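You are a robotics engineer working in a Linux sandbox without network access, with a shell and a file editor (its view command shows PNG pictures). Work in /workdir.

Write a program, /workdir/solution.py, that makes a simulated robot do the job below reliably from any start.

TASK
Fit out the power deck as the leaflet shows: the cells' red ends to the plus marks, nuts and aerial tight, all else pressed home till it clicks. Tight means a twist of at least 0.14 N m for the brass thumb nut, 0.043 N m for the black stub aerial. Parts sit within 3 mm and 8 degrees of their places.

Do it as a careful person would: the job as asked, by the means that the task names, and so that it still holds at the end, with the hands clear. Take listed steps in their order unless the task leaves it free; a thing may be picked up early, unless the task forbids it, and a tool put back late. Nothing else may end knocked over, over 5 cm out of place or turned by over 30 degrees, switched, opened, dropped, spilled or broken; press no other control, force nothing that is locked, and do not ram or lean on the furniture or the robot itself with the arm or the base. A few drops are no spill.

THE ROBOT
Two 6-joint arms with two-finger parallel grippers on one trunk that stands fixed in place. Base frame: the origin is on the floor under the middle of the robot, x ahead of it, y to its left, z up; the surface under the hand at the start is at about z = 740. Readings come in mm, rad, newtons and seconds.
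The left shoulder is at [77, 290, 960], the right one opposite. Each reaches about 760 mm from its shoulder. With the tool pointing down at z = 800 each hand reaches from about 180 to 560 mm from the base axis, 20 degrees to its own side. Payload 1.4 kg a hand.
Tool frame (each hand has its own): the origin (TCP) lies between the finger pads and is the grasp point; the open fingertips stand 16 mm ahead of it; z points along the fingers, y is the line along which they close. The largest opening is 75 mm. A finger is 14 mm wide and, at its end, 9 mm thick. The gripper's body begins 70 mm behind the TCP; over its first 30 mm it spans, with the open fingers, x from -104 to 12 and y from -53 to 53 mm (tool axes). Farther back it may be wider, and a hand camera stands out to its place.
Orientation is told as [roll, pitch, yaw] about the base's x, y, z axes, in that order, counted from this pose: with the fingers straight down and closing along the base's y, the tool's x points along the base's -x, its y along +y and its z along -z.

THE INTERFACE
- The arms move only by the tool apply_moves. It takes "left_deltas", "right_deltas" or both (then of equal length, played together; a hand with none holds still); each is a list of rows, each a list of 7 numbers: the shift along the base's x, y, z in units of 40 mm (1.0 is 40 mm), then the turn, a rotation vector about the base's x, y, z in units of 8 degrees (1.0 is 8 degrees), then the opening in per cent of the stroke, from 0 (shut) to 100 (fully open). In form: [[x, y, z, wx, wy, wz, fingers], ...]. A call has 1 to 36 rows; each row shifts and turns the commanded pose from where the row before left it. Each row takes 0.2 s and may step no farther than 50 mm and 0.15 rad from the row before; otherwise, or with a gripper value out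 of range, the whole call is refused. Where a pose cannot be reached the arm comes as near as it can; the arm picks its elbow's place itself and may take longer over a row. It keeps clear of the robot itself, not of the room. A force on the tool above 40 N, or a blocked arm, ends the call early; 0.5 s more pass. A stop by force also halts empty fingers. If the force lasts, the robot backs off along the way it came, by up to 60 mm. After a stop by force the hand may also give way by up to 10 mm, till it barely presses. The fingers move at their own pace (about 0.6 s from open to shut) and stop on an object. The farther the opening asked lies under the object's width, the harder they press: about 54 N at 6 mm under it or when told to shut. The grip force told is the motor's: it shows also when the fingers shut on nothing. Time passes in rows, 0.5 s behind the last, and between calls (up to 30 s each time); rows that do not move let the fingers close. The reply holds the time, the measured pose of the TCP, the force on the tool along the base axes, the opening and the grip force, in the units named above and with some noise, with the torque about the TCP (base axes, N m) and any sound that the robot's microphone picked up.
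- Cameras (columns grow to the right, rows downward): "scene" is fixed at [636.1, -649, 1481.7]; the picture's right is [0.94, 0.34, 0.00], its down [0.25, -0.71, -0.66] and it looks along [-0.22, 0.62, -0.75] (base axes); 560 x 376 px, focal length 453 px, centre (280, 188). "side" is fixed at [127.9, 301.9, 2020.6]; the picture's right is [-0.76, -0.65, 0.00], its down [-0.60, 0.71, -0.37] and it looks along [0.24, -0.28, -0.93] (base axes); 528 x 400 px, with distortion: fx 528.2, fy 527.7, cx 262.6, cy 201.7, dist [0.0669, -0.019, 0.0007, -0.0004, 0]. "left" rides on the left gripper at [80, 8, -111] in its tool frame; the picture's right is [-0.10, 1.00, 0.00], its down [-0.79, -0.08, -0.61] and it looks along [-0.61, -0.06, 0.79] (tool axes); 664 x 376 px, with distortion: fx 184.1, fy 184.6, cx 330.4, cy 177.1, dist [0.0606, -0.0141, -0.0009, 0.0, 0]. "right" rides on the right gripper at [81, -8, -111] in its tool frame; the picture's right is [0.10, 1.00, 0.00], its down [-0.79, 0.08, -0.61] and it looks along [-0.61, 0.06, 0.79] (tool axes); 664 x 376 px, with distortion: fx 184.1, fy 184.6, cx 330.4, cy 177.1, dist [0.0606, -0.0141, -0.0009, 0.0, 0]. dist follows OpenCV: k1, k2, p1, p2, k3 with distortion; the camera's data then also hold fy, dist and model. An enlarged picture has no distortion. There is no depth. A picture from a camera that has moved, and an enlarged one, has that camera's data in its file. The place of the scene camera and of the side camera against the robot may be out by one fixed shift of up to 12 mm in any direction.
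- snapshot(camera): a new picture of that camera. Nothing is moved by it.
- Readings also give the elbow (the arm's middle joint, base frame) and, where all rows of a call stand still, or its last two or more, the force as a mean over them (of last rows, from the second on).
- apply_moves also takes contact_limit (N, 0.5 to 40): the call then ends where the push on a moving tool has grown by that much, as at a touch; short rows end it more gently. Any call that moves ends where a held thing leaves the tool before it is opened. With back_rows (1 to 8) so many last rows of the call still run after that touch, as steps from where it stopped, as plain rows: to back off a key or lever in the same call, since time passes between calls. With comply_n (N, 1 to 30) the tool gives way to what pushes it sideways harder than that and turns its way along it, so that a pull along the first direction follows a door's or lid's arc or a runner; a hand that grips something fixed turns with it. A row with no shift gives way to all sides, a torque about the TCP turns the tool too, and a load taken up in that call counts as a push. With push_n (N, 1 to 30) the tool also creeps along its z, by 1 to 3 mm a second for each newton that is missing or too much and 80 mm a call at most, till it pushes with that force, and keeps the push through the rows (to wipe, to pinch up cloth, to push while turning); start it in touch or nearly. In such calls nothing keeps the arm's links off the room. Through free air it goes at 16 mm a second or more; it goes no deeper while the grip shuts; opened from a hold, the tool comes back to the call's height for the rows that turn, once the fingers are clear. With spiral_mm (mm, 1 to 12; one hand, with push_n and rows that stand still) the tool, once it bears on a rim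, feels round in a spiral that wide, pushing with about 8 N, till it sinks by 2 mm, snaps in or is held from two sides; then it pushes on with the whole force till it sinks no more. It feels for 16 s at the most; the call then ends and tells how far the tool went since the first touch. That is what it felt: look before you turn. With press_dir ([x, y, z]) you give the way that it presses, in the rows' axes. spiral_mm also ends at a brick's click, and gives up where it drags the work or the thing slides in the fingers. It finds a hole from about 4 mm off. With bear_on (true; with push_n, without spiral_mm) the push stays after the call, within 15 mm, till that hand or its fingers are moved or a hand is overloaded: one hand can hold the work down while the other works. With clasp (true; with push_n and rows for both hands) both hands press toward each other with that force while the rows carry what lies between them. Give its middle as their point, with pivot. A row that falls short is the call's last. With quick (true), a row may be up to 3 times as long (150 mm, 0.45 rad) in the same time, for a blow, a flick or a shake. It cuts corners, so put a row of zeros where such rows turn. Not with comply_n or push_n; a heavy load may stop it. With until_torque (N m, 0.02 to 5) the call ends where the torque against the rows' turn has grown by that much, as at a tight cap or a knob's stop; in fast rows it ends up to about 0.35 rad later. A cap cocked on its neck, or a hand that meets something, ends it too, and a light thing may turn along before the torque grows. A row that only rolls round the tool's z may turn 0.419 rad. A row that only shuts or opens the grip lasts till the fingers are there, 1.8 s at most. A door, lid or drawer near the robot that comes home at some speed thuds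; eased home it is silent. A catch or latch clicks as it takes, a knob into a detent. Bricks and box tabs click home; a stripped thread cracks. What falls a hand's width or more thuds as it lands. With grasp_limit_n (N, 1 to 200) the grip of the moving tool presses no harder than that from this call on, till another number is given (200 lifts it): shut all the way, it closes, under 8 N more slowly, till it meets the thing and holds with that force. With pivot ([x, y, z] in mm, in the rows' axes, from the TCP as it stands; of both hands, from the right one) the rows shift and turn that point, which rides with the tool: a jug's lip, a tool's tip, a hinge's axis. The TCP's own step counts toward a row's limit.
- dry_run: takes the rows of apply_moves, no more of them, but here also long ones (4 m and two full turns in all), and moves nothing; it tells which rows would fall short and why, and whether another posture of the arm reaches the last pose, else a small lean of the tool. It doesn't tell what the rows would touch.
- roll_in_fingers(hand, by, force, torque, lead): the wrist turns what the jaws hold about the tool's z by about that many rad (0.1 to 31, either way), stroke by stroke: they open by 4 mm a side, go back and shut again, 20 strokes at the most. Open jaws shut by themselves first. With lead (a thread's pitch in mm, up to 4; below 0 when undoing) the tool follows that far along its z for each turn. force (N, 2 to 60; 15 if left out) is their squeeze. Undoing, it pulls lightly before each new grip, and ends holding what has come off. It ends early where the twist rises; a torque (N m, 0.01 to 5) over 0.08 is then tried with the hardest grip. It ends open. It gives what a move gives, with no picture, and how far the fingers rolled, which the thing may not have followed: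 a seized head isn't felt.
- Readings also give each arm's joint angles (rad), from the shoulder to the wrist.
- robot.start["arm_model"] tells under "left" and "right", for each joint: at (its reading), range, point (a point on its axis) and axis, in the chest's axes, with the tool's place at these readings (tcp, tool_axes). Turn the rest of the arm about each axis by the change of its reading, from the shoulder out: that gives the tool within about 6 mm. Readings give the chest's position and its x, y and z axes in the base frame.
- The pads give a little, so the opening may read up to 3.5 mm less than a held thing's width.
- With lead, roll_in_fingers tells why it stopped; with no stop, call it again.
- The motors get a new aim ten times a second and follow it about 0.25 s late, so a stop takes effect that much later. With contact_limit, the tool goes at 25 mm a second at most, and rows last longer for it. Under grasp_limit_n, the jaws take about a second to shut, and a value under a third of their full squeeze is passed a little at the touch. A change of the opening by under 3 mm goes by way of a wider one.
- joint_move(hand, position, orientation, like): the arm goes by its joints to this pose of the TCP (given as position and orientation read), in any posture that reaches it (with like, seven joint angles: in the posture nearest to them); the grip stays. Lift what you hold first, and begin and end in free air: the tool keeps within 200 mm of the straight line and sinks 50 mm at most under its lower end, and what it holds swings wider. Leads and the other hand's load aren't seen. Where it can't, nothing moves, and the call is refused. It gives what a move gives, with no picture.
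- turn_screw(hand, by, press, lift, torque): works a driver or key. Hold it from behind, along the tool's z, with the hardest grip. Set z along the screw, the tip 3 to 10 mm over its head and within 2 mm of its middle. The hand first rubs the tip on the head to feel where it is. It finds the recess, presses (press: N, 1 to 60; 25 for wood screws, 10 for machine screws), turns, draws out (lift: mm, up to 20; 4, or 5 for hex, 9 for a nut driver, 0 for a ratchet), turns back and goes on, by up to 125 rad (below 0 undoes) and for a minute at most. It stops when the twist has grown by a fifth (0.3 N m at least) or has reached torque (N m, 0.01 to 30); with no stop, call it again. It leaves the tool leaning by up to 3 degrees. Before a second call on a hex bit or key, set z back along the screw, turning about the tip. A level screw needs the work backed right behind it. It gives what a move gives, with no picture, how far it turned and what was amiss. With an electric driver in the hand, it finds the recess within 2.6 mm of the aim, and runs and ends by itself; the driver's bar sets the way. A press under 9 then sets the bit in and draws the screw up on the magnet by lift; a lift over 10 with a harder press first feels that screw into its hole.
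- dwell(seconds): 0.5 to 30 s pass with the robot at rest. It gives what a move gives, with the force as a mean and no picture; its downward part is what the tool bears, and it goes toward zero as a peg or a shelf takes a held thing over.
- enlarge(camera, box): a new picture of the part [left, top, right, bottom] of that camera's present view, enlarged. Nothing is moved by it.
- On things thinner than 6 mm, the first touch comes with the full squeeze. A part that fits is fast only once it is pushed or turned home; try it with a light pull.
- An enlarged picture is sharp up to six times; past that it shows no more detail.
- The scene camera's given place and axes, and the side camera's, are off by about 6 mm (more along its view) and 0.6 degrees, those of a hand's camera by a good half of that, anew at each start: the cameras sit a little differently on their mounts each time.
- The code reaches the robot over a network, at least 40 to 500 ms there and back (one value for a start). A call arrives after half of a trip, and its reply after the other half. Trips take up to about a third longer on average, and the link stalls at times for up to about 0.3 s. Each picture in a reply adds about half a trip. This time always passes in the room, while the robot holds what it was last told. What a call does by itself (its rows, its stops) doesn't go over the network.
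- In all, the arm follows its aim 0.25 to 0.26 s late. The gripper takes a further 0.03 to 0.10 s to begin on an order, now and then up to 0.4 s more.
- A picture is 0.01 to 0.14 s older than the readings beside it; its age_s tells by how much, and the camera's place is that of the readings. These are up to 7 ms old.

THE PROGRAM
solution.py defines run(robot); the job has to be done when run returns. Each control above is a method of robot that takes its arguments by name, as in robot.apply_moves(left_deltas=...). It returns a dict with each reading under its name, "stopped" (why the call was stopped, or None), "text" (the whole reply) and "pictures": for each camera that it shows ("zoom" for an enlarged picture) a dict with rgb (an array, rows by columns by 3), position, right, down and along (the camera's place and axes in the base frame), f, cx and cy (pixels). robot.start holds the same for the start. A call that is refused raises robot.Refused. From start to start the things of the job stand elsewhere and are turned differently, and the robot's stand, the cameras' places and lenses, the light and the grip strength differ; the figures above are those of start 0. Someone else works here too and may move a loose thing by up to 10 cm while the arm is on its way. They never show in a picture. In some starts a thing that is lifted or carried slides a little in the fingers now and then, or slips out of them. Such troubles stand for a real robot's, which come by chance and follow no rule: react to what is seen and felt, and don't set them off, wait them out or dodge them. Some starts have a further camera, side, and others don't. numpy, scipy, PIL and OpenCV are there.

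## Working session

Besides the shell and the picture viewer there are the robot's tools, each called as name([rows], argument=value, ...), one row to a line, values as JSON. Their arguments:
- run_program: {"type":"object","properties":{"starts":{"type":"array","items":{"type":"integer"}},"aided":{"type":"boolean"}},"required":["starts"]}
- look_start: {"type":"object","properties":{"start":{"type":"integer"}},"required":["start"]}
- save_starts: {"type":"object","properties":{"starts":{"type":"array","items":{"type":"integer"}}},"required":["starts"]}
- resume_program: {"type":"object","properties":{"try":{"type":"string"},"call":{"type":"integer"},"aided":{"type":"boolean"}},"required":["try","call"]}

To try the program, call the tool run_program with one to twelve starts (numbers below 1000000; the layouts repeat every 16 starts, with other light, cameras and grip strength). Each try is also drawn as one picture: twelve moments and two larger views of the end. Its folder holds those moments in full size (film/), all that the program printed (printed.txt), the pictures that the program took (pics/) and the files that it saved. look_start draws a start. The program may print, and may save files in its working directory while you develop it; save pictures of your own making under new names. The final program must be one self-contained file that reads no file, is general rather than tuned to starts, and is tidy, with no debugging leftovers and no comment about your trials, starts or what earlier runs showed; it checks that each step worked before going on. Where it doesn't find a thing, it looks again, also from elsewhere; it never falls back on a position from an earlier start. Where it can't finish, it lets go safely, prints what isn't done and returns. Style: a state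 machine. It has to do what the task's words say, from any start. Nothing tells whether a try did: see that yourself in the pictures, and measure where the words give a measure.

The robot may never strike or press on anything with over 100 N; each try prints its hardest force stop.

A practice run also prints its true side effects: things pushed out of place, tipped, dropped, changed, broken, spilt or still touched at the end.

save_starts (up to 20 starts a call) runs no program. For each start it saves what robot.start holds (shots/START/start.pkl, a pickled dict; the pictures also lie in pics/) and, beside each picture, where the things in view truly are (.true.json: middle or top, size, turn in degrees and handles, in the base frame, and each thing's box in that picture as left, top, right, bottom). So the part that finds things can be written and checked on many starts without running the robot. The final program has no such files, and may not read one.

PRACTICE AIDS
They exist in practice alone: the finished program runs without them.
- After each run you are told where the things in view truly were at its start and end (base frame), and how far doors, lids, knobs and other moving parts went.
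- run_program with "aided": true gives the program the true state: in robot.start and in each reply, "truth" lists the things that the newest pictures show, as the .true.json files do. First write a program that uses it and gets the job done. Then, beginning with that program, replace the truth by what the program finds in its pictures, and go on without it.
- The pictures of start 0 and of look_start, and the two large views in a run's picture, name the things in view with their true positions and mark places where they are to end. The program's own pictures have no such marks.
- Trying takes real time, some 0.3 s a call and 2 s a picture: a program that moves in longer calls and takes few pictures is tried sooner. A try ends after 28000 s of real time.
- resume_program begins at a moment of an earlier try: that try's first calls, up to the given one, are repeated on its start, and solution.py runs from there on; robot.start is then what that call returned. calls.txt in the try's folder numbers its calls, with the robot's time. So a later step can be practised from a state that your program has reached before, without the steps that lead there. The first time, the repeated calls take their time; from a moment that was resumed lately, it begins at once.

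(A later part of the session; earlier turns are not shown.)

```bash
cd /workdir && cat src/a_geom.py src/b_kin.py src/e_kit.py
```

```text
import functools
import itertools
import math

import cv2
import numpy as np
from scipy import ndimage, spatial
from scipy.spatial.transform import Rotation

# ---------------------------------------------------------------------------
# Geometry: poses are 4 x 4 matrices, lengths are in mm, angles in rad
# ---------------------------------------------------------------------------

TABLE_Z = 740.0
DEG = math.pi / 180
DOWN = np.array([0.0, 0.0, -1.0])
TOOL_DOWN = np.diag([-1.0, 1.0, -1.0])


def rot(vector):
    return cv2.Rodrigues(np.asarray(vector, float).reshape(3, 1))[0]


def rotvec(matrix):
    return Rotation.from_matrix(matrix[:3, :3]).as_rotvec()


def rot_x(a):
    return rot([a, 0, 0])


def rot_y(a):
    return rot([0, a, 0])


def rot_z(a):
    return rot([0, 0, a])


def pose(place=(0, 0, 0), turn=None):
    out = np.eye(4)
    out[:3, 3] = place
    if turn is not None:
        out[:3, :3] = turn
    return out


def inv(p):
    return pose(-p[:3, :3].T @ p[:3, 3], p[:3, :3].T)


def apply(p, points):
    return np.asarray(points, float) @ p[:3, :3].T + p[:3, 3]


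def shifted(p, by):
    out = p.copy()
    out[:3, 3] += by
    return out


def twist(x):
    """The pose of a shift x[:3] and a rotation vector x[3:6]."""
    return pose(x[:3], rot(x[3:6]))


def untwist(p):
    return np.r_[p[:3, 3], rotvec(p)]


def difference(a, b):
    """Shift and rotation vector, in base axes, that lead from pose a to pose b."""
    return np.r_[b[:3, 3] - a[:3, 3], rotvec(b[:3, :3] @ a[:3, :3].T)]


def apart(a, b):
    """How far two poses are from each other, a turn counting as at 100 mm from its axis."""
    return norm(difference(a, b) * [1, 1, 1, 100, 100, 100])


def moved(p, by):
    return pose(p[:3, 3] + by[:3], rot(by[3:6]) @ p[:3, :3])


def motion_at(lever):
    """The matrix that carries a small shift and turn over to a point `lever` away."""
    out = np.eye(6)
    out[:3, 3:] = np.cross(np.eye(3), lever).T
    return out


def yaw_of(p):
    return math.atan2(p[1, 0], p[0, 0])


def level(p, z):
    """The upright pose at height z that is nearest to p."""
    return pose([*p[:2, 3], z], rot_z(yaw_of(p)))


def wrap(a):
    return (a + math.pi) % (2 * math.pi) - math.pi


def norm(v):
    return float(np.linalg.norm(v))


def unit(v):
    return np.asarray(v, float) / norm(v)


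def eased(rows):
    """Shares of a way, row by row, that start and end gently."""
    return (1 - np.cos(np.arange(1, rows + 1) * math.pi / rows)) / 2


def turned_about(point, turn):
    return pose(point - turn @ point, turn)


def tool_pose(position, orientation):
    return pose(position, Rotation.from_euler('xyz', orientation).as_matrix() @ TOOL_DOWN)


# ---------------------------------------------------------------------------
# Arm kinematics
# ---------------------------------------------------------------------------

JOINTS = [0, 1, 3, 4, 5, 6]
UPRIGHT = np.array([0, 0, 90, 90, 90, 0]) * DEG


class Kinematics:
    """Forward and inverse kinematics of one arm, from the robot's own arm model."""

    def __init__(self, start, side):
        model = start['arm_model'][side]
        chest = pose(start['chest position'])
        at = np.array(model['at'])[JOINTS]
        self.limits = np.array(model['range'])[JOINTS]
        self.points, self.axes = [], []
        link = chest
        for point, axis, turn in zip(np.array(model['point'])[JOINTS], np.array(model['axis'])[JOINTS], UPRIGHT - at):
            self.points.append(apply(link, point))
            self.axes.append(np.round(link[:3, :3] @ unit(axis)))
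            link = link @ turned_about(point, rot(unit(axis) * turn))
        self.points, self.axes = np.array(self.points), np.array(self.axes)
        self.tcp = pose(apply(link, model['tcp']), TOOL_DOWN)
        self.foot = np.r_[self.points[0, :2], 0.0]
        wrist = np.r_[self.points[5, :2], self.points[4, 2]]
        self.wrist_in_tool = apply(inv(self.tcp), wrist)
        self.wrist_drop = self.points[3, 2] - wrist[2]

    def frames(self, q):
        """The tool's pose, and each joint's point and axis, at joint angles q."""
        link, points, axes = np.eye(4), [], []
        for point, axis, turn in zip(self.points, self.axes, q - UPRIGHT):
            points.append(apply(link, point))
            axes.append(link[:3, :3] @ axis)
            link = link @ turned_about(point, rot(axis * turn))
        return link @ self.tcp, np.array(points), np.array(axes)

    def forward(self, q):
        return self.frames(q)[0]

    def inverse(self, tool):
        """Joint angles for a tool pose, or None where the wrist is too far out."""
        wrist = apply(tool, self.wrist_in_tool) - self.foot
        azimuth = math.atan2(wrist[1], wrist[0])
        turn = rot_z(-azimuth) @ tool[:3, :3] @ TOOL_DOWN
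        pitch = math.atan2(turn[0, 2], turn[2, 2])
        lean = -math.asin(np.clip(turn[1, 2], -1, 1))
        roll = math.atan2(turn[1, 0], turn[1, 1])
        shoulder, elbow, knuckle = ((p - self.foot)[[0, 2]] for p in self.points[1:4])
        reach = np.array([norm(wrist[:2]) + self.wrist_drop * math.sin(pitch),
                          wrist[2] + self.wrist_drop * math.cos(pitch)]) - shoulder
        upper, fore = elbow - shoulder, knuckle - elbow
        a, b, c = norm(upper), norm(fore), norm(reach)
        if not abs(a - b) + 20 < c < a + b - 0.5:
            return None
        rise = math.atan2(reach[1], reach[0])
        q2 = math.atan2(upper[1], upper[0]) - rise - math.acos((a * a + c * c - b * b) / (2 * a * c))
        q23 = math.atan2(fore[1], fore[0]) - rise + math.acos((b * b + c * c - a * a) / (2 * b * c))
        return UPRIGHT + [azimuth * self.axes[0, 2], q2, q23 - q2, pitch - q23,
                          lean * self.axes[4, 0], roll * self.axes[5, 2]]

    def margin(self, q):
        """How far the nearest joint is from its end; the elbow must also stay bent."""
        room = np.minimum(q - self.limits[:, 0], self.limits[:, 1] - q)
        return float(min(room.min(), q[2] - 0.36))

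    def length(self, start, end):
        """How many rows at full pace the way by the joints takes."""
        poses = [self.forward(start + (end - start) * share) for share in np.linspace(0, 1, 7)]
        steps = np.array([difference(a, b) for a, b in zip(poses, poses[1:])])
        return 6 * max(np.linalg.norm(steps[:, :3], axis=1).max() / 42, np.linalg.norm(steps[:, 3:], axis=1).max() / 0.13)


# ---------------------------------------------------------------------------
# The kit. Each part's frame has its origin under its middle and lies parallel
# to the deck's once the part is seated. The deck's origin is on its plate,
# with x toward the arming socket and y toward the board's side.
# ---------------------------------------------------------------------------

DECK_Z = TABLE_Z + 8


def deck_solids():
    faint = dict(rounding=0.4, trust=0.45)
    solids = [box(0, 0, 220, 100, -4, 0, CREAM, 0.4), box(0, 0, 256, 110, -8, -4, SLATE, **faint)]
    for s in (1, -1):
        solids += [box(0, s * 52.8, 24, 5.2, -4, 3.2, SLATE, **faint), box(s * 112.8, 0, 5.2, 16, -4, 3.2, SLATE, **faint),
                   spot(s * 122, 0, 7, -3.5, STEEL, 0.3), patch(-23, s * 17, 9, 9, 0.05, RED),
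                   box(-88, s * 39.7, 15.4, 15.4, 0, 23.6, CREAM, **faint), box(-66, s * 17, 56, 10, 0, 4.3, CREAM, **faint),
                   cylinder(-88, s * 39.7, 3.8, 21.6, 29.4, BRASS, 1.2, sides=12, crease=0)]
        for t in (1, -1):
            solids += [box(t * 103.8, s * 52.8, 14.5, 5.2, -4, 3.2, SLATE, **faint),
                       box(t * 112.8, s * 45.8, 5.2, 19.2, -4, 3.2, SLATE, **faint),
                       box(-66 + t * 35.05, s * 17, 3.3, 18, 0, 19.8, CREAM, **faint)]
            solids += [box(-66 + t * 24, s * 17 + u * 10.9, 5.8, 2.9, 0, 16, CREAM, **faint) for u in (1, -1)]
    solids += [cylinder(x, y, 8, 0, 8, CREAM, sides=16, **faint) for x, y in ((-6, 41), (46, 41), (98, 41), (46, 0))]
    for x in (-6, 98):
        solids += [cylinder(x, 0, 10, 0, 8, CREAM, sides=16, **faint), cylinder(x, 0, 4.8, 8, 16.5, STEEL, sides=12, **faint)]
    solids += [cylinder(x, -33, 3.8, -1, 5.7, BRASS, 1.0, sides=12, crease=0) for x in (20, 40)]
    return solids + socket(74, -33, 19.35, 12.35, 0, 7, YELLOW, 2.3, 1.0)


def board_solids():
    solids = [box(0, 0, 119.9, 57.9, 0, 1.7, GREEN), cylinder(52, 18, 7.7, 1.7, 10.5, SLATE, 0.4, sides=16)]
    solids += [spot(x, -19, 6, 1.7, SLATE) for x in (-52, 52)]
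    for x, y, width, depth in ((-44, 14, 15.7, 21.7), (-14, 14, 15.7, 21.7), (26, 14, 27.3, 17.3), (22, -17, 17.3, 15.3)):
        solids += socket(x, y, width, depth, 1.7, 8.75, BLACK, 2.3, 1.15)
    for x, colour in ((-26, RED), (-4, BLUE)):
        solids += socket(x, -16, 7.8, 20.8, 1.7, 8.7, colour, 2.8, 1.5)
    return solids


def nut_solids():
    return [cylinder(0, 0, 22.2, 9.3, 17.7, BRASS, 0.4, sides=32), cylinder(0, 0, 10.8, 0, 9.8, BRASS, 0.4),
            spot(0, 0, 5.8, 17.7, BLACK, 0.7)]


def cell_solids():
    lying = pose([0, 0, 9], rot_y(90 * DEG))
    return [s.placed(lying) for s in (cylinder(0, 0, 18, -32.4, 30.6, TEAL, 0.4, sides=32),
                                      cylinder(0, 0, 18.1, 19.4, 30.5, RED, sides=32, crease=1),
                                      cylinder(0, 0, 6, 29.6, 32.4, STEEL, sides=12, trust=0.3))]


def clamp_solids():
    return [box(0, 0, 16, 94, 0, 10.6, ORANGE, 0.7)]


def charger_solids():
    return [box(0, 0, 22, 12, 0, 7.4, BLACK), box(0, 0, 31.8, 21.9, 7.4, 8.8, GREEN),
            box(9.45, 0, 14.7, 13.9, 8.8, 16.1, STEEL, 0.6), box(-8, 0, 10, 10, 8.8, 15.5, SLATE, 1.5)]


def driver_solids():
    return [box(0, 0, 10, 16, 0, 7.4, BLACK), box(0, 0, 16, 21.9, 7.4, 8.8, PURPLE),
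            box(0, 0, 13.9, 13.9, 8.8, 9.6, STEEL, trust=0.4),
            *[box(i * 3.2, 0, 1.1, 13.9, 9.3, 19.9, STEEL, trust=0.6) for i in range(-2, 3)]]


def relay_solids():
    return [box(0, 0, 12, 10, 0, 7.5, BLACK), box(0, 0, 17.8, 15.8, 7.2, 25, BLACK, 0.9)]


def fuse_solids(colour):
    return [box(0, 0, 5.4, 18.9, 7.1, 19.5, colour, 0.6), *[box(0, y, 0.8, 5, 0, 7.4, STEEL) for y in (-4.75, 4.75)]]


def receiver_solids():
    return [box(0, 0, 36, 22, 0, 15.1, GREY, 1.6), cylinder(9, 0, 5.8, 14, 20.1, BRASS, 0.7, sides=16),
            patch(-8, 0, 16, 14, 15.15, WHITE)]


def link_solids():
    around, rings = np.arange(8) * math.pi / 4, []
    for a, z in [(0, 20), *[(a, 26.8) for a in np.linspace(0, math.pi, 7)], (math.pi, 20)]:
        radius = 4.55 + 1.8 * np.cos(around)
        rings.append(np.c_[radius * math.cos(a), 1.8 * np.sin(around), z + radius * math.sin(a)])
    return [box(0, 0, 14, 7, 0, 7.5, YELLOW), box(0, 0, 18.9, 11.9, 7.2, 20.8, YELLOW, 1.0),
            *[Solid(a, b, RED, smooth=True, trust=0.4, crease=0) for a, b in zip(rings, rings[1:])]]


def aerial_solids():
    return [cylinder(0, 0, 14.4, 0, 8.5, BRASS, 0.3, crease=0.6), cylinder(0, 0, 13.8, 8.5, 22.8, BLACK, crease=0),
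            cylinder(0, 0, 13.8, 22.8, 31.3, BLACK, top=5.3, crease=0),
            cylinder(0, 0, 5.6, 30.3, 62.6, BLACK, 0.6, top=4.65, sides=12, crease=0)]


def stand_solids():
    return [box(0, 0, 124, 63.5, 0, 8, GREY), *[patch(x, 0, 2, 15, 8, BLACK) for x in (20, 48)],
            *[box(x, y, 6, 3, 8, 12, GREY, trust=0.4) for x in (-50, -6) for y in (-27.8, -8.1, 8.1, 27.8)]]


def rest_solids():
    return [box(x, 0, 8, 64, 0, 10, WOOD) for x in (-36, 36)]


def finger_solids(gap, sections, rounding=0.0):
    """Both fingers in the tool's frame, from sections (z, front x, back x, inner y, outer y)."""
    solids = []
    for s in (1, -1):
        rings = [[(x, s * (gap / 2 + y), z) for x, y in ((back, inner), (front, inner), (front, outer), (back, outer))]
                 for z, front, back, inner, outer in sections]
        solids += [Solid(a, b, SLATE, rounding, crease=0) for a, b in zip(rings, rings[1:])]
    return solids


def fingertips(gap):
    """The ends of the fingers, exactly as they show."""
    shape = Shape(finger_solids(gap, [(15.1, 6.1, -4.45, 0.8, 2.27), (-4, 6.15, -22.3, 1.0, 5.63)], 0.85), 0.35)
    shape.trust *= shape.points[:, 2] > -2.5
    return shape


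@functools.lru_cache(None)
def hand_in_view(gap):
    """What of the gripper is in its own camera's way."""
    sections = (16, 7, -5.3, 0, 3.1), (-13, 7.2, -31, 0.2, 8), (-48, 8.3, -61.2, 2, 21), (-64, 9, -102, 2, 23)
    return Shape(finger_solids(gap, sections) + [box(-46, 0, 116, 110, -105, -64, SLATE), box(-44, 0, 70, 80, -210, -100, SLATE)], 50)


@functools.lru_cache(None)
def gripper(gap):
    """The room taken by the fingers, the gripper's body, the wrist and the camera on its rod."""
    sections = (16, 7, -7, 0, 9), (-13, 7.5, -31, 0.2, 9.5), (-48, 10, -63, 2, 23), (-62, 12, -104, 2, 26)
    camera = box(0, 0, 28, 46, -28, 1, SLATE).placed(pose([80, 0, -111], rot_y(-37.5 * DEG)))
    return Shape(finger_solids(gap, sections) + [box(-46, 0, 122, 114, -105, -62, SLATE), box(-44, 0, 76, 86, -210, -100, SLATE),
                                                 box(35, 0, 100, 34, -150, -124, SLATE), camera], 50)


class Kind:
    """A kind of thing: its shape, how it lies about, where the fingers can pinch it and how it goes in.

    `fold` is how often a turn about z brings it back to itself (0: always). A pinch is the axis along which the
    fingers close, and the middle and size of the box that they close on. Above `floor` a seated part is free to grip.
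    It meets its guides `entry` mm above its seat. A part on a thread is tight at a twist of `tight` N m.
    """

    def __init__(self, name, solids, fold, pinches=(), floor=0.0, entry=7.0, tight=0.0, lying=None, raised=0.0):
        self.name, self.shape, self.fold, self.floor, self.entry, self.tight = name, Shape(solids, 0.8), fold, floor, entry, tight
        self.pinches = [(axis, np.array(middle, float), np.array(size, float)) for axis, middle, size in pinches]
        low, high = self.shape.corners.min(0), self.shape.corners.max(0)
        self.middle, self.radius, self.top = (low + high) / 2, norm(high - low) / 2, high[2]
        self.bounds = box(*self.middle[:2], *(high - low)[:2], low[2], high[2], GREY)
        self.symmetries = [pose(turn=rot_z(k * 2 * math.pi / (fold or 24))) for k in range(fold or 24)]
        self.usual = self.posture(np.eye(3) if lying is None else lying, raised)
        self.at_rest = self.posture(np.eye(3)) if raised else self.usual

    def lowest(self, where):
        return min(apply(where, solid.rings)[..., 2].min() - solid.rounding for solid in self.shape.solids)

    def posture(self, turn, raised=0.0):
        rest = pose(-turn @ self.middle, turn)
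        rest[2, 3] += raised - self.lowest(rest)
        fold = self.fold if abs(turn[2, 2]) > 0.99 else 1
        count = math.ceil(max(24, 1.25 * self.radius) / fold) if fold else 1
        return Posture(self.shape, rest, np.arange(count) * 2 * math.pi / count / (fold or 1))

    def postures(self):
        """The ways in which the part can come to rest on the table, the proper one first."""
        points = [solid.rings.reshape(-1, 3) for solid in self.shape.solids]
        centre = np.average([p.mean(0) for p in points], axis=0, weights=[spatial.ConvexHull(p).volume for p in points])
        faces = spatial.ConvexHull(self.shape.corners - centre).equations
        faces = faces[np.argsort(-faces[:, 3])]
        stable = ((faces[:, :3] * -faces[:, 3:]) @ faces[:, :3].T + faces[:, 3] < 1e-3).all(1) & (faces[:, 3] > 2.2 * faces[0, 3])
        found = [self.at_rest]
        for up in -faces[stable & (self is not CELL), :3]:
            up = up if self.fold else np.array([norm(up[:2]), 0, up[2]])
            if all(other.rest[2, :3] @ turn[:3, :3] @ up < math.cos(12 * DEG) for other in found for turn in self.symmetries):
                found.append(self.posture(rot_y(-math.acos(np.clip(up[2], -1, 1))) @ rot_z(-math.atan2(up[1], up[0]))))
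        return found


X, Y = 0, 1
ON_SIDE = rot_y(90 * DEG)
DECK = Kind('deck', deck_solids(), 1)
STAND = Kind('stand', stand_solids(), 1)
STAND_BASE = Shape(stand_solids()[:1])
REST = Kind('board rest', rest_solids(), 2)
BOARD = Kind('board', board_solids(), 1, [(Y, (22, -1, 5.2), (17, 47.3, 7)), (X, (-29, 14, 5.2), (45.7, 21, 7))], 1.7, 8.5, raised=10)
NUT = Kind('thumb nut', nut_solids(), 0, [(Y, (0, 0, 13.5), (5, 22.2, 8.4))], 10.3, 6.8, tight=0.14)
CELL = Kind('cell', cell_solids(), 1, [(Y, (0, 0, 9), (16, 18, 9))], 2, 15.5)
CLAMP = Kind('clamp', clamp_solids(), 2, [(X, (0, 0, 5.3), (16, 16, 10))], 0.5, 5.8)
CHARGER = Kind('charger', charger_solids(), 1, [(Y, (7, 0, 12.4), (10, 13.9, 7)), (X, (1.9, 0, 12.2), (29.8, 9, 6.4))], 8.8)
DRIVER = Kind('driver', driver_solids(), 2, [(axis, (0, 0, 14.6), (13.9, 13.9, 10.5)) for axis in (X, Y)], 8.8)
RELAY = Kind('relay', relay_solids(), 2, [(axis, (0, 0, 16), (17.8, 15.8, 17)) for axis in (X, Y)], 8)
FUSES = RED_FUSE, BLUE_FUSE = [Kind(name, fuse_solids(colour), 2, [(Y, (0, 0, 13.3), (5.4, 18.9, 12.4))], 4, lying=ON_SIDE)
                               for name, colour in (('red fuse', RED), ('blue fuse', BLUE))]
RECEIVER = Kind('receiver', receiver_solids(), 1, [(Y, (0, 0, 7.5), (16, 22, 12)), (X, (0, 0, 7.5), (36, 16, 12))], 2, 5.7)
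LINK = Kind('arming link', link_solids(), 2, [(axis, (0, 0, 14), (18.9, 11.9, 12)) for axis in (Y, X)], 7.5)
AERIAL = Kind('aerial', aerial_solids(), 0, [(Y, (0, 0, 15), (4, 13.8, 14))], 8.5, 5, tight=0.043)

# The leaflet, step by step: what goes where on the deck
ON_BOARD = np.array([46, 19, 9.7])
LEAFLET = [[(BOARD, (46, 19, 8))],
           [(NUT, (-6, 0, 9.7)), (NUT, (98, 0, 9.7))],
           [(CELL, (-66, 17, 4.3)), (CELL, (-66, -17, 4.3))],
           [(CLAMP, (-88, 0, 23.6))],
           [(CHARGER, ON_BOARD + (26, 14, 0)), (DRIVER, ON_BOARD + (-44, 14, 0)), (DRIVER, ON_BOARD + (-14, 14, 0))],
           [(BLUE_FUSE, ON_BOARD + (-4, -16, 0)), (RED_FUSE, ON_BOARD + (-26, -16, 0)), (RELAY, ON_BOARD + (22, -17, 0))],
           [(RECEIVER, (30, -33, 0))],
           [(LINK, (74, -33, 0)), (AERIAL, (39, -33, 15.1))]]

# Upright faces of the jig and of the clamp that a fuse's blades can be pushed against: x points out of each
WALLS = [pose(place, rot_z(facing * DEG)) for s in (1, -1) for place, facing in (
    *[((x, s * 55.4, -1.2), s * 90) for x in (-106, 0, 106)],
    *[((s * 115.4, y, -1.2), 90 - s * 90) for y in (-45.8, 45.8)],
    *[((-88 + s * 8, y, 29.6), 90 - s * 90) for y in (-30, 0, 30)])]
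KINDS = list(dict.fromkeys(kind for step in LEAFLET for kind, _ in step))
```

```bash
cd /workdir && cat src/f_arm.py src/h_bench.py src/i_move.py
```

```text
# ---------------------------------------------------------------------------
# The arms. The motors' readings are some degrees off, so each arm learns its
# own errors from its pictures of the deck; all other code uses true poses.
# ---------------------------------------------------------------------------

class ArmModel:
    """Where the tool and its camera truly are at given joint readings."""

    FOOT, OFFSET, SAG, PLAY, MOUNT = slice(0, 6), slice(6, 12), slice(12, 16), slice(16, 22), slice(22, 28)
    SPREAD = np.r_[25, 25, 12, 1 * DEG, 1 * DEG, 3 * DEG, [2 * DEG] * 6, [1.5 * DEG] * 4,
                   [0.08 * DEG] * 6, 3, 3, 6, [0.35 * DEG] * 3]

    def __init__(self, kinematics, told_mount):
        self.kinematics, self.told_mount = kinematics, told_mount
        self.errors = np.zeros(len(self.SPREAD))
        self.covariance = np.diag(self.SPREAD ** 2)
        self.sightings = []

    @property
    def foot(self):
        at = pose(self.kinematics.points[0])
        return at @ twist(self.errors[self.FOOT]) @ inv(at)

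    @property
    def mount(self):
        """The camera's pose in the tool's frame."""
        return self.told_mount @ twist(self.errors[self.MOUNT])

    def loads(self, q):
        """About what torque the arm's own weight puts on joints 2 to 5."""
        tool, points, axes = self.kinematics.frames(q)
        weights = np.array([1, 1, 0.6, 1]) / 1000
        middles = np.array([(points[1] + points[2]) / 2, (points[2] + points[3]) / 2, points[4], apply(tool, [0, 0, -100])])
        return np.array([axes[j] @ np.cross(weights[j - 1:] @ (middles[j - 1:] - points[j]), [0, 0, -1]) for j in range(1, 5)])

    def bend(self, q, sense):
        return self.errors[self.OFFSET] + self.errors[self.PLAY] * sense + np.r_[0, self.errors[self.SAG] * self.loads(q), 0]

    def tool(self, q, sense):
        return self.foot @ self.kinematics.forward(q + self.bend(q, sense))

    def joints(self, tool, sense):
        """The readings at which the tool is truly at this pose; None if it is out of reach."""
        true = self.kinematics.inverse(inv(self.foot) @ tool)
        return None if true is None else true - self.bend(true - self.bend(true, sense), sense)

    def margin(self, tool):
        """How far the nearest joint is from its end at this pose; negative if out of reach or too near the trunk."""
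        tool = inv(self.foot) @ tool
        true = self.kinematics.inverse(tool)
        if true is None:
            return -1.0
        x, y, z = apply(tool, gripper(20).corners).T
        foot = np.abs(self.kinematics.foot)
        if ((x < foot[0] + 105) & (z < 885) & (np.abs(y) < 420)).any() or np.hypot(x - foot[0], np.abs(y) - foot[1]).min() < 70:
            return -1.0
        return self.kinematics.margin(true - self.errors[self.OFFSET])

    def predict(self, q, sense, where):
        """A thing's pose in the camera's frame and its derivative by the errors; q is None for the tool's own fingers."""
        slopes = np.zeros((6, len(self.SPREAD)))
        if q is None:
            seen = inv(self.mount) @ where
        else:
            tool, points, axes = self.kinematics.frames(q + self.bend(q, sense))
            camera = self.foot @ tool @ self.mount
            seen, points, axes = inv(camera) @ where, apply(self.foot, points), axes @ self.foot[:3, :3].T
            joints = np.vstack([np.cross(axes, where[:3, 3] - points).T, axes.T])
            slopes[:, self.FOOT] = motion_at(where[:3, 3] - points[0])
            slopes[:, self.OFFSET], slopes[:, self.PLAY] = joints, joints * sense
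            slopes[:, self.SAG] = joints[:, 1:5] * self.loads(q)
            slopes = np.kron(np.eye(2), camera[:3, :3].T) @ slopes
        slopes[:, self.MOUNT] = motion_at(seen[:3, 3])
        return seen, -slopes

    def learn(self, q, sense, where, seen, covariance):
        """Take in that a thing at `where` showed at `seen`, and solve for the errors again."""
        self.sightings.append((q, sense, where, seen, np.linalg.inv(covariance)))
        for width in (1e4, 100, 15) if len(self.sightings) < 12 else (15,):
            information, pull = np.diag(self.SPREAD ** -2), -self.errors / self.SPREAD ** 2
            for q, sense, where, seen, weight in self.sightings:
                expected, slopes = self.predict(q, sense, where)
                miss = difference(expected, seen)
                weighted = slopes.T @ weight / (1 + miss @ weight @ miss / width)
                information, pull = information + weighted @ slopes, pull + weighted @ miss
            self.covariance = np.linalg.inv(information)
            self.errors = self.errors + self.covariance @ pull


class Blocked(Exception):
    """An arm did not get where it was sent."""


class Dropped(Exception):
    """A hand lost what it held."""


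class Hand:
    """One arm with its gripper and camera.

    `aim` is the commanded pose, `sense` the side of its play that each joint lies on, and `drift` what the last
    picture showed of an error that the model does not explain.
    """

    STROKE = 75.0
    STIFFNESS = 1.5    # newtons for each mm that the commanded pose lies beyond a touch
    WRIST_STIFFNESS = 5.5
    GIVE = 0.16        # mm for each newton that the arm bends unseen by its motors

    def __init__(self, robot, side):
        self.robot, self.side = robot, side
        self.kinematics = Kinematics(robot.start, side)
        self.lens = robot.start['pictures'][side]
        self.q, self.sense, self.drift = np.array(robot.start[side + '_joint angles'])[JOINTS], np.zeros(6), np.zeros(3)
        self.opening, self.balance, self.held, self.clicks = self.STROKE, np.ones(3), None, 0
        self.note(robot.start)
        self.aim = self.reading
        self.model = ArmModel(self.kinematics, inv(self.reading) @ Picture(self.lens).told)

    def note(self, reply, corners=()):
        """Take in a reply; `corners` are joint readings that the arm has passed on its way."""
        self.gap, self.torque = reply[self.side + '_finger_gap'], np.array(reply[self.side + '_wrist_torque'])
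        self.force = np.array(reply.get(self.side + '_mean force', reply[self.side + '_contact_force']))
        self.reading = tool_pose(reply[self.side + '_position'], reply[self.side + '_orientation'])
        self.clicks += any(sound in reply.get('heard', '') for sound in ('snap', 'click'))
        self.reply = reply  # dev
        now = self.kinematics.inverse(self.reading)
        for q in (*corners, np.array(reply[self.side + '_joint angles'])[JOINTS] if now is None else now):
            self.q, self.sense = q, np.clip(self.sense + (q - self.q) / (0.1 * DEG), -1, 1)

    @property
    def tool(self):
        return shifted(self.model.tool(self.q, self.sense), self.drift)

    @property
    def camera(self):
        return self.tool @ self.model.mount

    @property
    def lag(self):
        """The shift and turn by which the commanded pose lies beyond the tool."""
        return (difference(self.reading, self.aim).reshape(2, 3) @ self.model.foot[:3, :3].T).ravel()

    @property
    def wrist_lag(self):
        """How far the last joint stays behind a clockwise turn."""
        return self.kinematics.axes[5, 2] * (self.q[5] - self.kinematics.inverse(self.aim)[5])

    @property
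    def calibrated(self):
        return len(self.model.sightings) > 4

    @property
    def home(self):
        """A pose out of the way of the work and of the other arm."""
        side = np.sign(self.kinematics.foot[1])
        return self.model.foot @ pose(self.kinematics.foot + [165, side * 130, 1000], rot_z(side * 0.5) @ TOOL_DOWN)

    def play(self, steps, corners=(), **options):
        """Send steps of the commanded pose, in mm and rad along the axes of the readings."""
        percent = float(np.clip(100 * self.opening / self.STROKE, 0, 100))
        for first in range(0, len(steps), 36):
            batch = steps[first:first + 36]
            rows = [[*(step[:3] / 40).tolist(), *(step[3:] / (8 * DEG)).tolist(), percent] for step in batch]
            reply = self.robot.apply_moves(**{self.side + '_deltas': rows}, **options)
            self.note(reply, [q for row, q in corners if first <= row < first + 36])
            self.aim, why = functools.reduce(moved, batch, self.aim), reply['stopped'] or ''
            if why or 'heard' in reply: log('   said', why[:90], reply.get('heard', ''))  # dev
            if why and 'shut on nothing' not in why:
                self.aim = self.reading
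                if 'left the tool' not in why:
                    raise Blocked(why)
            if self.held and self.gap < self.held.width - 5 or 'left the tool' in why:
                raise Dropped('a part slipped out of the fingers')

    def joints(self, tool):
        q = self.model.joints(shifted(tool, -self.drift), self.sense)
        if q is None:
            raise Blocked('a pose is out of reach')
        return q

    def follow(self, joints, corners=(), **options):
        """Play a path given as joint readings, from where the arm is."""
        poses, steps = [self.aim] + [self.kinematics.forward(q) for q in joints], []
        for step in (difference(a, b) for a, b in zip(poses, poses[1:])):
            parts = math.ceil(max(norm(step[:3]) / 49, norm(step[3:]) / 0.148, 0.1))
            steps += [step / parts] * parts
        self.play(steps, corners, **options)

    def line(self, target, pace=10.0, **options):
        """Move straight to a pose, by about `pace` mm a row, easing in and out."""
        start = moved(self.tool, self.lag)
        way, bend = difference(start, target), np.abs(self.joints(target) - self.joints(start))[:4].max()
        rows = math.ceil(1.2 * max(norm(way[:3]), 100 * norm(way[3:]), 220 * bend, 0.1) / pace)
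        self.follow([self.joints(moved(start, way * share)) for share in eased(rows)], **options)

    def path(self, targets):
        """Joint readings, row by row, that lead through these poses and ease in and out at each; and the corners."""
        path, corners = [self.q], []
        for target in targets:
            start, end = path[-1], self.joints(target)
            rows = math.ceil(1.5 * max(self.kinematics.length(start, end), np.abs(end - start)[:3].max() / 0.16)) + 1
            corners.append((len(path) - 1, start))
            path += [start + (end - start) * share for share in eased(rows)]
        return path[1:], corners

    def swing(self, *targets):
        """Move through free air, by the joints."""
        self.drift = np.zeros(3)
        self.follow(*self.path(targets))
        lag, miss = difference(self.aim, self.reading), difference(self.tool, targets[-1])
        if norm(miss[:3]) > 15 or norm(miss[3:]) > 5 * DEG:
            raise Blocked('the arm fell short')
        self.aim = moved(self.aim, 0.2 * lag)

    def shift(self, by, **options):
        """Shift the commanded pose, whatever the arm has done so far."""
        self.line(shifted(moved(self.tool, self.lag), by), **options)

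    def settle(self, target, within=0.5):
        """Move straight to a pose, and make up for what the joints' friction leaves undone."""
        self.line(target)
        for _ in range(2):
            miss = difference(self.tool, target)[:3]
            if norm(miss[:2]) < within and abs(miss[2]) < 2:
                break
            self.shift(0.5 * miss)

    def advance(self, target, way=DOWN, step=3.0):
        """Go along a line to a pose in short steps, or till the tool meets something. Tells whether it met something."""
        for _ in range(40):
            before = self.tool
            miss = difference(before, target)[:3]
            ahead = miss @ way
            if ahead < 0.6:
                break
            stride = min(step, ahead)
            self.shift(way * stride + 0.4 * (miss - ahead * way))
            if self.lag[:3] @ way > 2.6 and difference(before, self.tool)[:3] @ way < 0.5 * stride + 0.1:
                return True
        return False

    def bear(self, force, **options):
        """Lean straight down, on what the tool touches, with so many newtons."""
        self.shift(DOWN * (force / self.STIFFNESS + self.lag[2]), **options)

    def stir(self, radius):
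        """Bear down lightly and go round in a spiral, out and back, so that what is held finds its hole."""
        shares = np.linspace(0, 1, 36)
        reach, angles = radius * np.minimum(shares / 0.7, (1 - shares) / 0.3), 7 * radius * shares
        start = shifted(moved(self.tool, self.lag), DOWN * (2.5 + self.lag[2]))
        self.follow([self.joints(shifted(start, [r * math.cos(a), r * math.sin(a), 0])) for r, a in zip(reach, angles)])

    def press(self, most):
        """Push down ever harder, up to so many newtons or till something clicks. Tells whether it clicked."""
        clicks = self.clicks
        for _ in range(24):
            if self.clicks > clicks or self.force[2] > most:
                break
            self.shift(DOWN * 2.2)
            log('    push', self.tool[2, 3] - DECK_Z, self.force, self.lag[:3], self.gap)  # dev
        return self.clicks > clicks

    def grip(self, opening, squeeze=200):
        self.opening = opening
        self.play([np.zeros(6)], grasp_limit_n=squeeze)

    def look(self, point, width):
        """An enlarged picture from this hand's camera, centred on a point and about so many mm wide there."""
        lens = self.lens
        matrix = np.array([[lens['f'], 0, lens['cx']], [0, lens.get('fy', lens['f']), lens['cy']], [0, 0, 1]])
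        seen = apply(inv(self.camera), [point])
        middle = cv2.projectPoints(seen, np.zeros(3), np.zeros(3), matrix, np.array(lens.get('dist', [0.0] * 5)))[0].ravel()
        size = np.array(lens['rgb'].shape[1::-1])
        half = size / np.clip(size[0] / lens['f'] * norm(seen) / width, 1.2, 6) / 2
        middle = np.clip(middle, half, size - half)
        reply = self.robot.enlarge(camera=self.side, box=[*(middle - half).tolist(), *(middle + half).tolist()])
        return Picture(reply['pictures']['zoom'], self.balance)

    def blockers(self):
        """What of the hand itself is in its camera's way."""
        return [(hand_in_view(round(self.gap)), inv(self.model.mount), 1.0)]

    def bulk(self):
        """The shape of the hand with what it holds, in the tool's frame."""
        shape = gripper(round(max(self.gap, self.opening)))
        return Shape(shape.solids + [self.held.kind.bounds.placed(self.held.pose)], 50) if self.held else shape

    def sight(self, picture, shape, where, blockers=(), on_tool=False):
        """Match a shape whose true pose is known, and learn the arm's errors from it. Tells whether it matched."""
        q, common = (None, ([0.15, 0.3, 1.0], 0.5)) if on_tool else (self.q, (0.25, 0.08))
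        guess, slopes = self.model.predict(q, self.sense, where)
        covariance = slopes @ self.model.covariance @ slopes.T + np.linalg.inv(spread(guess, 0.7, 0.2))
        fit = locate(picture, shape, guess, covariance, blockers, good=0.7)
        log('sight', self, fit, guess)  # dev
        if fit.score < (0.55 if apart(guess, fit.pose) < 4 else 0.68) or fit.count < (60 if on_tool else 150):
            return False
        drift = np.diag([0.0 if on_tool else 0.6 ** 2] * 3 + [0] * 3)
        doubt = fit.doubt(*common) + drift
        self.model.learn(q, self.sense, where, fit.pose, doubt)
        miss = difference(self.model.predict(q, self.sense, where)[0], fit.pose)
        self.drift = -self.camera[:3, :3] @ (drift @ np.linalg.solve(doubt, miss))[:3]
        return True


# ---------------------------------------------------------------------------
# What is known of the bench
# ---------------------------------------------------------------------------

class Obstacles:
    """Points on the things that are known, and on top of whatever may stand where the table was not seen."""

    def __init__(self, known, unknown):
        self.clouds = known, unknown

    def clearance(self, shape, where, within=16):
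        """How far a shape keeps from the known and from the unknown."""
        corners, into, distances = apply(where, shape.corners), inv(where), []
        for cloud in self.clouds:
            cloud = cloud[cloud[:, 2] > corners[:, 2].min() - within]
            cloud = cloud[((cloud > corners.min(0) - within) & (cloud < corners.max(0) + within)).all(1)]
            distances.append(shape.distance(apply(into, cloud)).min(initial=within) if len(cloud) else within)
        return np.array(distances)


class Bench:
    """The deck with what is fitted to it, the loose things round it, and a map of how high all else may stand."""

    STEP, MIDDLE = 5.0, np.array([124, 72])

    def __init__(self, deck):
        self.deck, self.assembly, self.fitted, self.things = deck, DECK.shape, [], []
        x, y = (np.indices((248, 196)) - self.MIDDLE[:, None, None]) * self.STEP
        self.places = apply(deck, np.stack([x, y, np.full_like(x, TABLE_Z - DECK_Z)], -1))
        self.ceiling = np.where(y > 200, 400.0, np.where(np.abs(x) > 330, 120.0, 70.0))
        self.seen = (np.abs(x) < 136) & (np.abs(y) < 62)
        self.ceiling[self.seen] = 0

    def set_fitted(self, fitted):
        """Note what now sits on the deck, as things in the deck's frame."""
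        self.fitted = fitted
        self.assembly = Shape(DECK.shape.solids + [s.placed(part.pose) for part in fitted for s in part.kind.shape.solids])

    def loose_count(self, kind):
        wanted = sum(other is kind for step in LEAFLET for other, _ in step)
        return (wanted or 1) - sum(part.kind is kind for part in self.fitted)

    def loose(self, kind):
        """The best sightings of a kind, as many as there can be."""
        return sorted((t for t in self.things if t.kind is kind), key=lambda t: -t.quality)[:self.loose_count(kind)]

    def obstacles(self, without=None):
        known = [apply(self.deck, self.assembly.cloud)]
        known += [apply(t.pose, t.kind.shape.cloud) for t in self.things if t is not without]
        unknown = ndimage.binary_opening(self.ceiling > 0, np.ones((3, 3)))
        heights = np.minimum(self.ceiling, 2.5 * self.STEP * ndimage.distance_transform_edt(unknown))
        sparse = (np.indices(heights.shape) % 2 == 0).all(0)
        tops = (self.places + heights[..., None] * [0, 0, 1])[unknown & (sparse | (heights < 60))]
        return Obstacles(np.vstack(known), tops)

    def rest(self, thing, eye):
        """Slide a thing along the line of sight to where it rests: on the table, the cells' stand or the deck."""
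        low = thing.kind.lowest(thing.pose) - TABLE_Z
        ray = (thing.middle - eye) / (thing.middle - eye)[2]
        thing.pose = shifted(thing.pose, ray * (10 * (thing.kind is BOARD and low > 5) - low))
        supports = [(self.assembly, self.deck)] + [(STAND_BASE, stand.pose) for stand in self.loose(STAND) if stand is not thing]
        for _ in range(45 * (thing.kind is not STAND)):
            points = apply(thing.pose, thing.kind.shape.cloud[::3])
            if all(shape.distance(apply(inv(where), points)).min() > -1.2 for shape, where in supports):
                break
            thing.pose = shifted(thing.pose, ray)

    def view(self, hand, point, width, deck_hides=True):
        """A picture from a hand's camera, placed by the deck if enough of that shows."""
        picture, blockers = hand.look(point, width), hand.blockers()
        held = [hand.held.blocker(hand.model.mount, 3)] if hand.held else []
        sighted = hand.sight(picture, self.assembly, self.deck, blockers + held)
        if deck_hides:
            blockers += held + [(self.assembly, inv(hand.camera) @ self.deck, 1.0)]
        return View(picture, hand.camera, self.deck, blockers), sighted

    def observe(self, hand, point, postures):
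        """Look at the bench round a point, and bring the list of things and the map up to date."""
        view, _ = self.view(hand, point, 430)
        for thing in self.loose(STAND):
            if thing.quality > SURE:
                view.explain(thing)
                postures = [(kind, posture) for kind, posture in postures if kind is not STAND]
        found, sought = view.find(postures), {kind for kind, _ in postures}
        for old in list(self.things):
            twins = [new for new in found if new.kind is old.kind and norm(new.middle - old.middle) < 8 + 0.5 * old.kind.radius]
            points = apply(old.pose, old.kind.shape.cloud[::8])
            in_full = view.at(view.free, points, 20).mean() > 0.9
            if twins and not in_full and twins[0].quality < old.quality:
                found.remove(twins[0])
            elif twins or view.at(view.bare, points).mean() > 0.6 or (in_full and old.kind in sought):
                self.things.remove(old)
        for thing in found:
            thing.examined = norm(thing.middle - point) < 30
        self.things += found
        for thing in sorted(found, key=lambda thing: thing.kind is not STAND):
            self.rest(thing, view.camera[:3, 3])
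        for thing in self.things:
            if thing.kind is BOARD:
                view.explain(Thing(REST, shifted(thing.pose, [0, 0, -10])))
        clear = view.explained & view.free
        for height in (0, 10, 25, 50, 90, 150):
            self.ceiling = np.where(view.at(clear, self.places + [0, 0, height]), np.minimum(self.ceiling, height), self.ceiling)
        self.seen |= view.at(view.free, self.places, 30) | view.at(clear, self.places)
        log('observe', hand.side, apply(inv(self.deck), point), [(t.kind.name, round(float(t.quality), 2)) for t in found])  # dev


# ---------------------------------------------------------------------------
# Getting about: safe ways for a hand, and good places to look from
# ---------------------------------------------------------------------------

def lifted(hand, tool, rise, pull):
    """A pose raised and drawn in toward the arm's foot."""
    outward = np.r_[(tool[:3, 3] - hand.model.foot[:3, :3] @ hand.kinematics.foot)[:2], 0]
    return shifted(tool, [0, 0, rise] - unit(outward) * np.clip(norm(outward) - 330, 0, pull))


def room_at(hand, obstacles, shape, tool):
    """How far a hand keeps from everything, the table included."""
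    return min(*obstacles.clearance(shape, tool), apply(tool, shape.corners)[:, 2].min() - TABLE_Z)


def route(hand, obstacles, target):
    """The poses by way of which a hand best gets to a target."""
    start, shape, ways = hand.tool, hand.bulk(), []
    rooms = [room_at(hand, obstacles, shape, tool) for tool in (start, target)]
    for rise, pull, by_home in ((0, 0, 0), (45, 0, 0), (90, 0, 0), (60, 60, 0), (130, 130, 0), (60, 0, 1), (110, 110, 1)):
        ends = [lifted(hand, tool, max(0, min(rise, TABLE_Z + 90 + rise - tool[2, 3])), pull) for tool in (start, target)]
        way = [tool for tool, near in zip(ends, (start, target)) if norm(tool - near) > 5 and hand.model.margin(tool) > 0]
        way[len(way) // 2:len(way) // 2] = [hand.home] * by_home
        shortfall = 0.0
        for q in hand.path(way + [target])[0]:
            tool = hand.model.tool(q, hand.sense)
            away = [apart(tool, end) for end in (start, target)]
            wanted = min(15, *(room + 0.3 * distance - 1 for room, distance in zip(rooms, away)))
            shortfall += max(0, wanted - room_at(hand, obstacles, shape, tool)) + 20 * (hand.model.margin(tool) < 0 < min(away) - 30)
        ways.append((shortfall, way + [target]))
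        if shortfall == 0:
            break
    log('route', hand.side, [round(s) for s, _ in ways])  # dev
    return min(ways, key=lambda way: way[0])[1]


def viewpoint(hand, obstacles, point, slant=0.0):
    """The tool's pose for a good look down at a point, and a measure of how coarse that look is."""
    foot, mount, options = hand.kinematics.foot, hand.model.mount, []
    for back, side, height in itertools.product((-60, 0, 60, 120, 200, 300, 400), (0, -130, 130), (290, 370, 460)):
        outward = unit(np.r_[(point - foot)[:2], 0])
        eye = point - outward * back + np.cross([0, 0, side], outward) + [0, 0, height]
        facing = rot_z(math.atan2(*(eye - foot)[1::-1]))
        sight = (point - eye) @ facing
        tilt = np.clip(math.atan2(sight[0], -sight[2]) - 12 * DEG, -25 * DEG, 50 * DEG)
        turn = facing @ rot_y(-tilt) @ rot_z(slant) @ TOOL_DOWN
        if -10 * DEG < math.atan2(-(sight @ facing.T @ turn)[0], (sight @ facing.T @ turn)[2]) < 24 * DEG:
            options.append((norm(sight) ** 2 / height - 1.2 * slant * side, pose(eye - turn @ mount[:3, 3], turn)))
    for coarseness, tool in sorted(options, key=lambda option: option[0]):
        if hand.model.margin(tool) > 0.08 and room_at(hand, obstacles, gripper(12), tool) > 15:
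            return coarseness, tool
    return math.inf, None


def calibration_poses(hand, bench):
    """Safe and varied poses of the tool from which its camera has the deck in view."""
    chance, obstacles, poses = np.random.default_rng(0), bench.obstacles(), []
    corners = apply(bench.deck, [(x, y, 0) for x in (-90, 90) for y in (-40, 40)])
    body = hand.blockers()[0][0]
    for _ in range(6000):
        azimuth, radius, height, tilt, lean, roll = chance.uniform([-1.6, 200, 830, -0.2, -0.45, -1.8], [1.6, 560, 990, 0.8, 0.45, 1.8])
        tool = pose(hand.kinematics.foot, rot_z(azimuth)) @ pose([radius, 0, height], rot_y(-tilt) @ rot_x(lean) @ rot_z(roll) @ TOOL_DOWN)
        camera = tool @ hand.model.mount
        seen = apply(inv(camera), corners)
        eye = apply(inv(bench.deck), camera[:3, 3])
        if ((np.abs(seen[:, :2]) < seen[:, 2:] * [1.2, 0.8]).all() and norm(eye[:2]) < 1.2 * eye[2] and norm(eye) < 520
                and not body.hides(apply(inv(tool), corners), hand.model.mount[:3, 3], 4).any()
                and hand.model.margin(tool) > 0.15 and room_at(hand, obstacles, gripper(12), shifted(tool, [0, 0, -15])) > 15):
            poses.append(tool)
            if len(poses) == 120:
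                break
    return poses


def information_gain(hand, deck, tool):
    """How much a sighting of the deck from this pose would tell of the arm's errors."""
    seen, slopes = hand.model.predict(hand.joints(tool), np.zeros(6), deck)
    far = norm(seen[:3, 3]) / 300
    weight = spread(seen, [0.5 * far, 0.5 * far, 0.8 * far], [0.35 * far, 0.25 * far, 0.15 * far])
    return np.linalg.slogdet(np.eye(6) + weight @ slopes @ hand.model.covariance @ slopes.T)[1]
```

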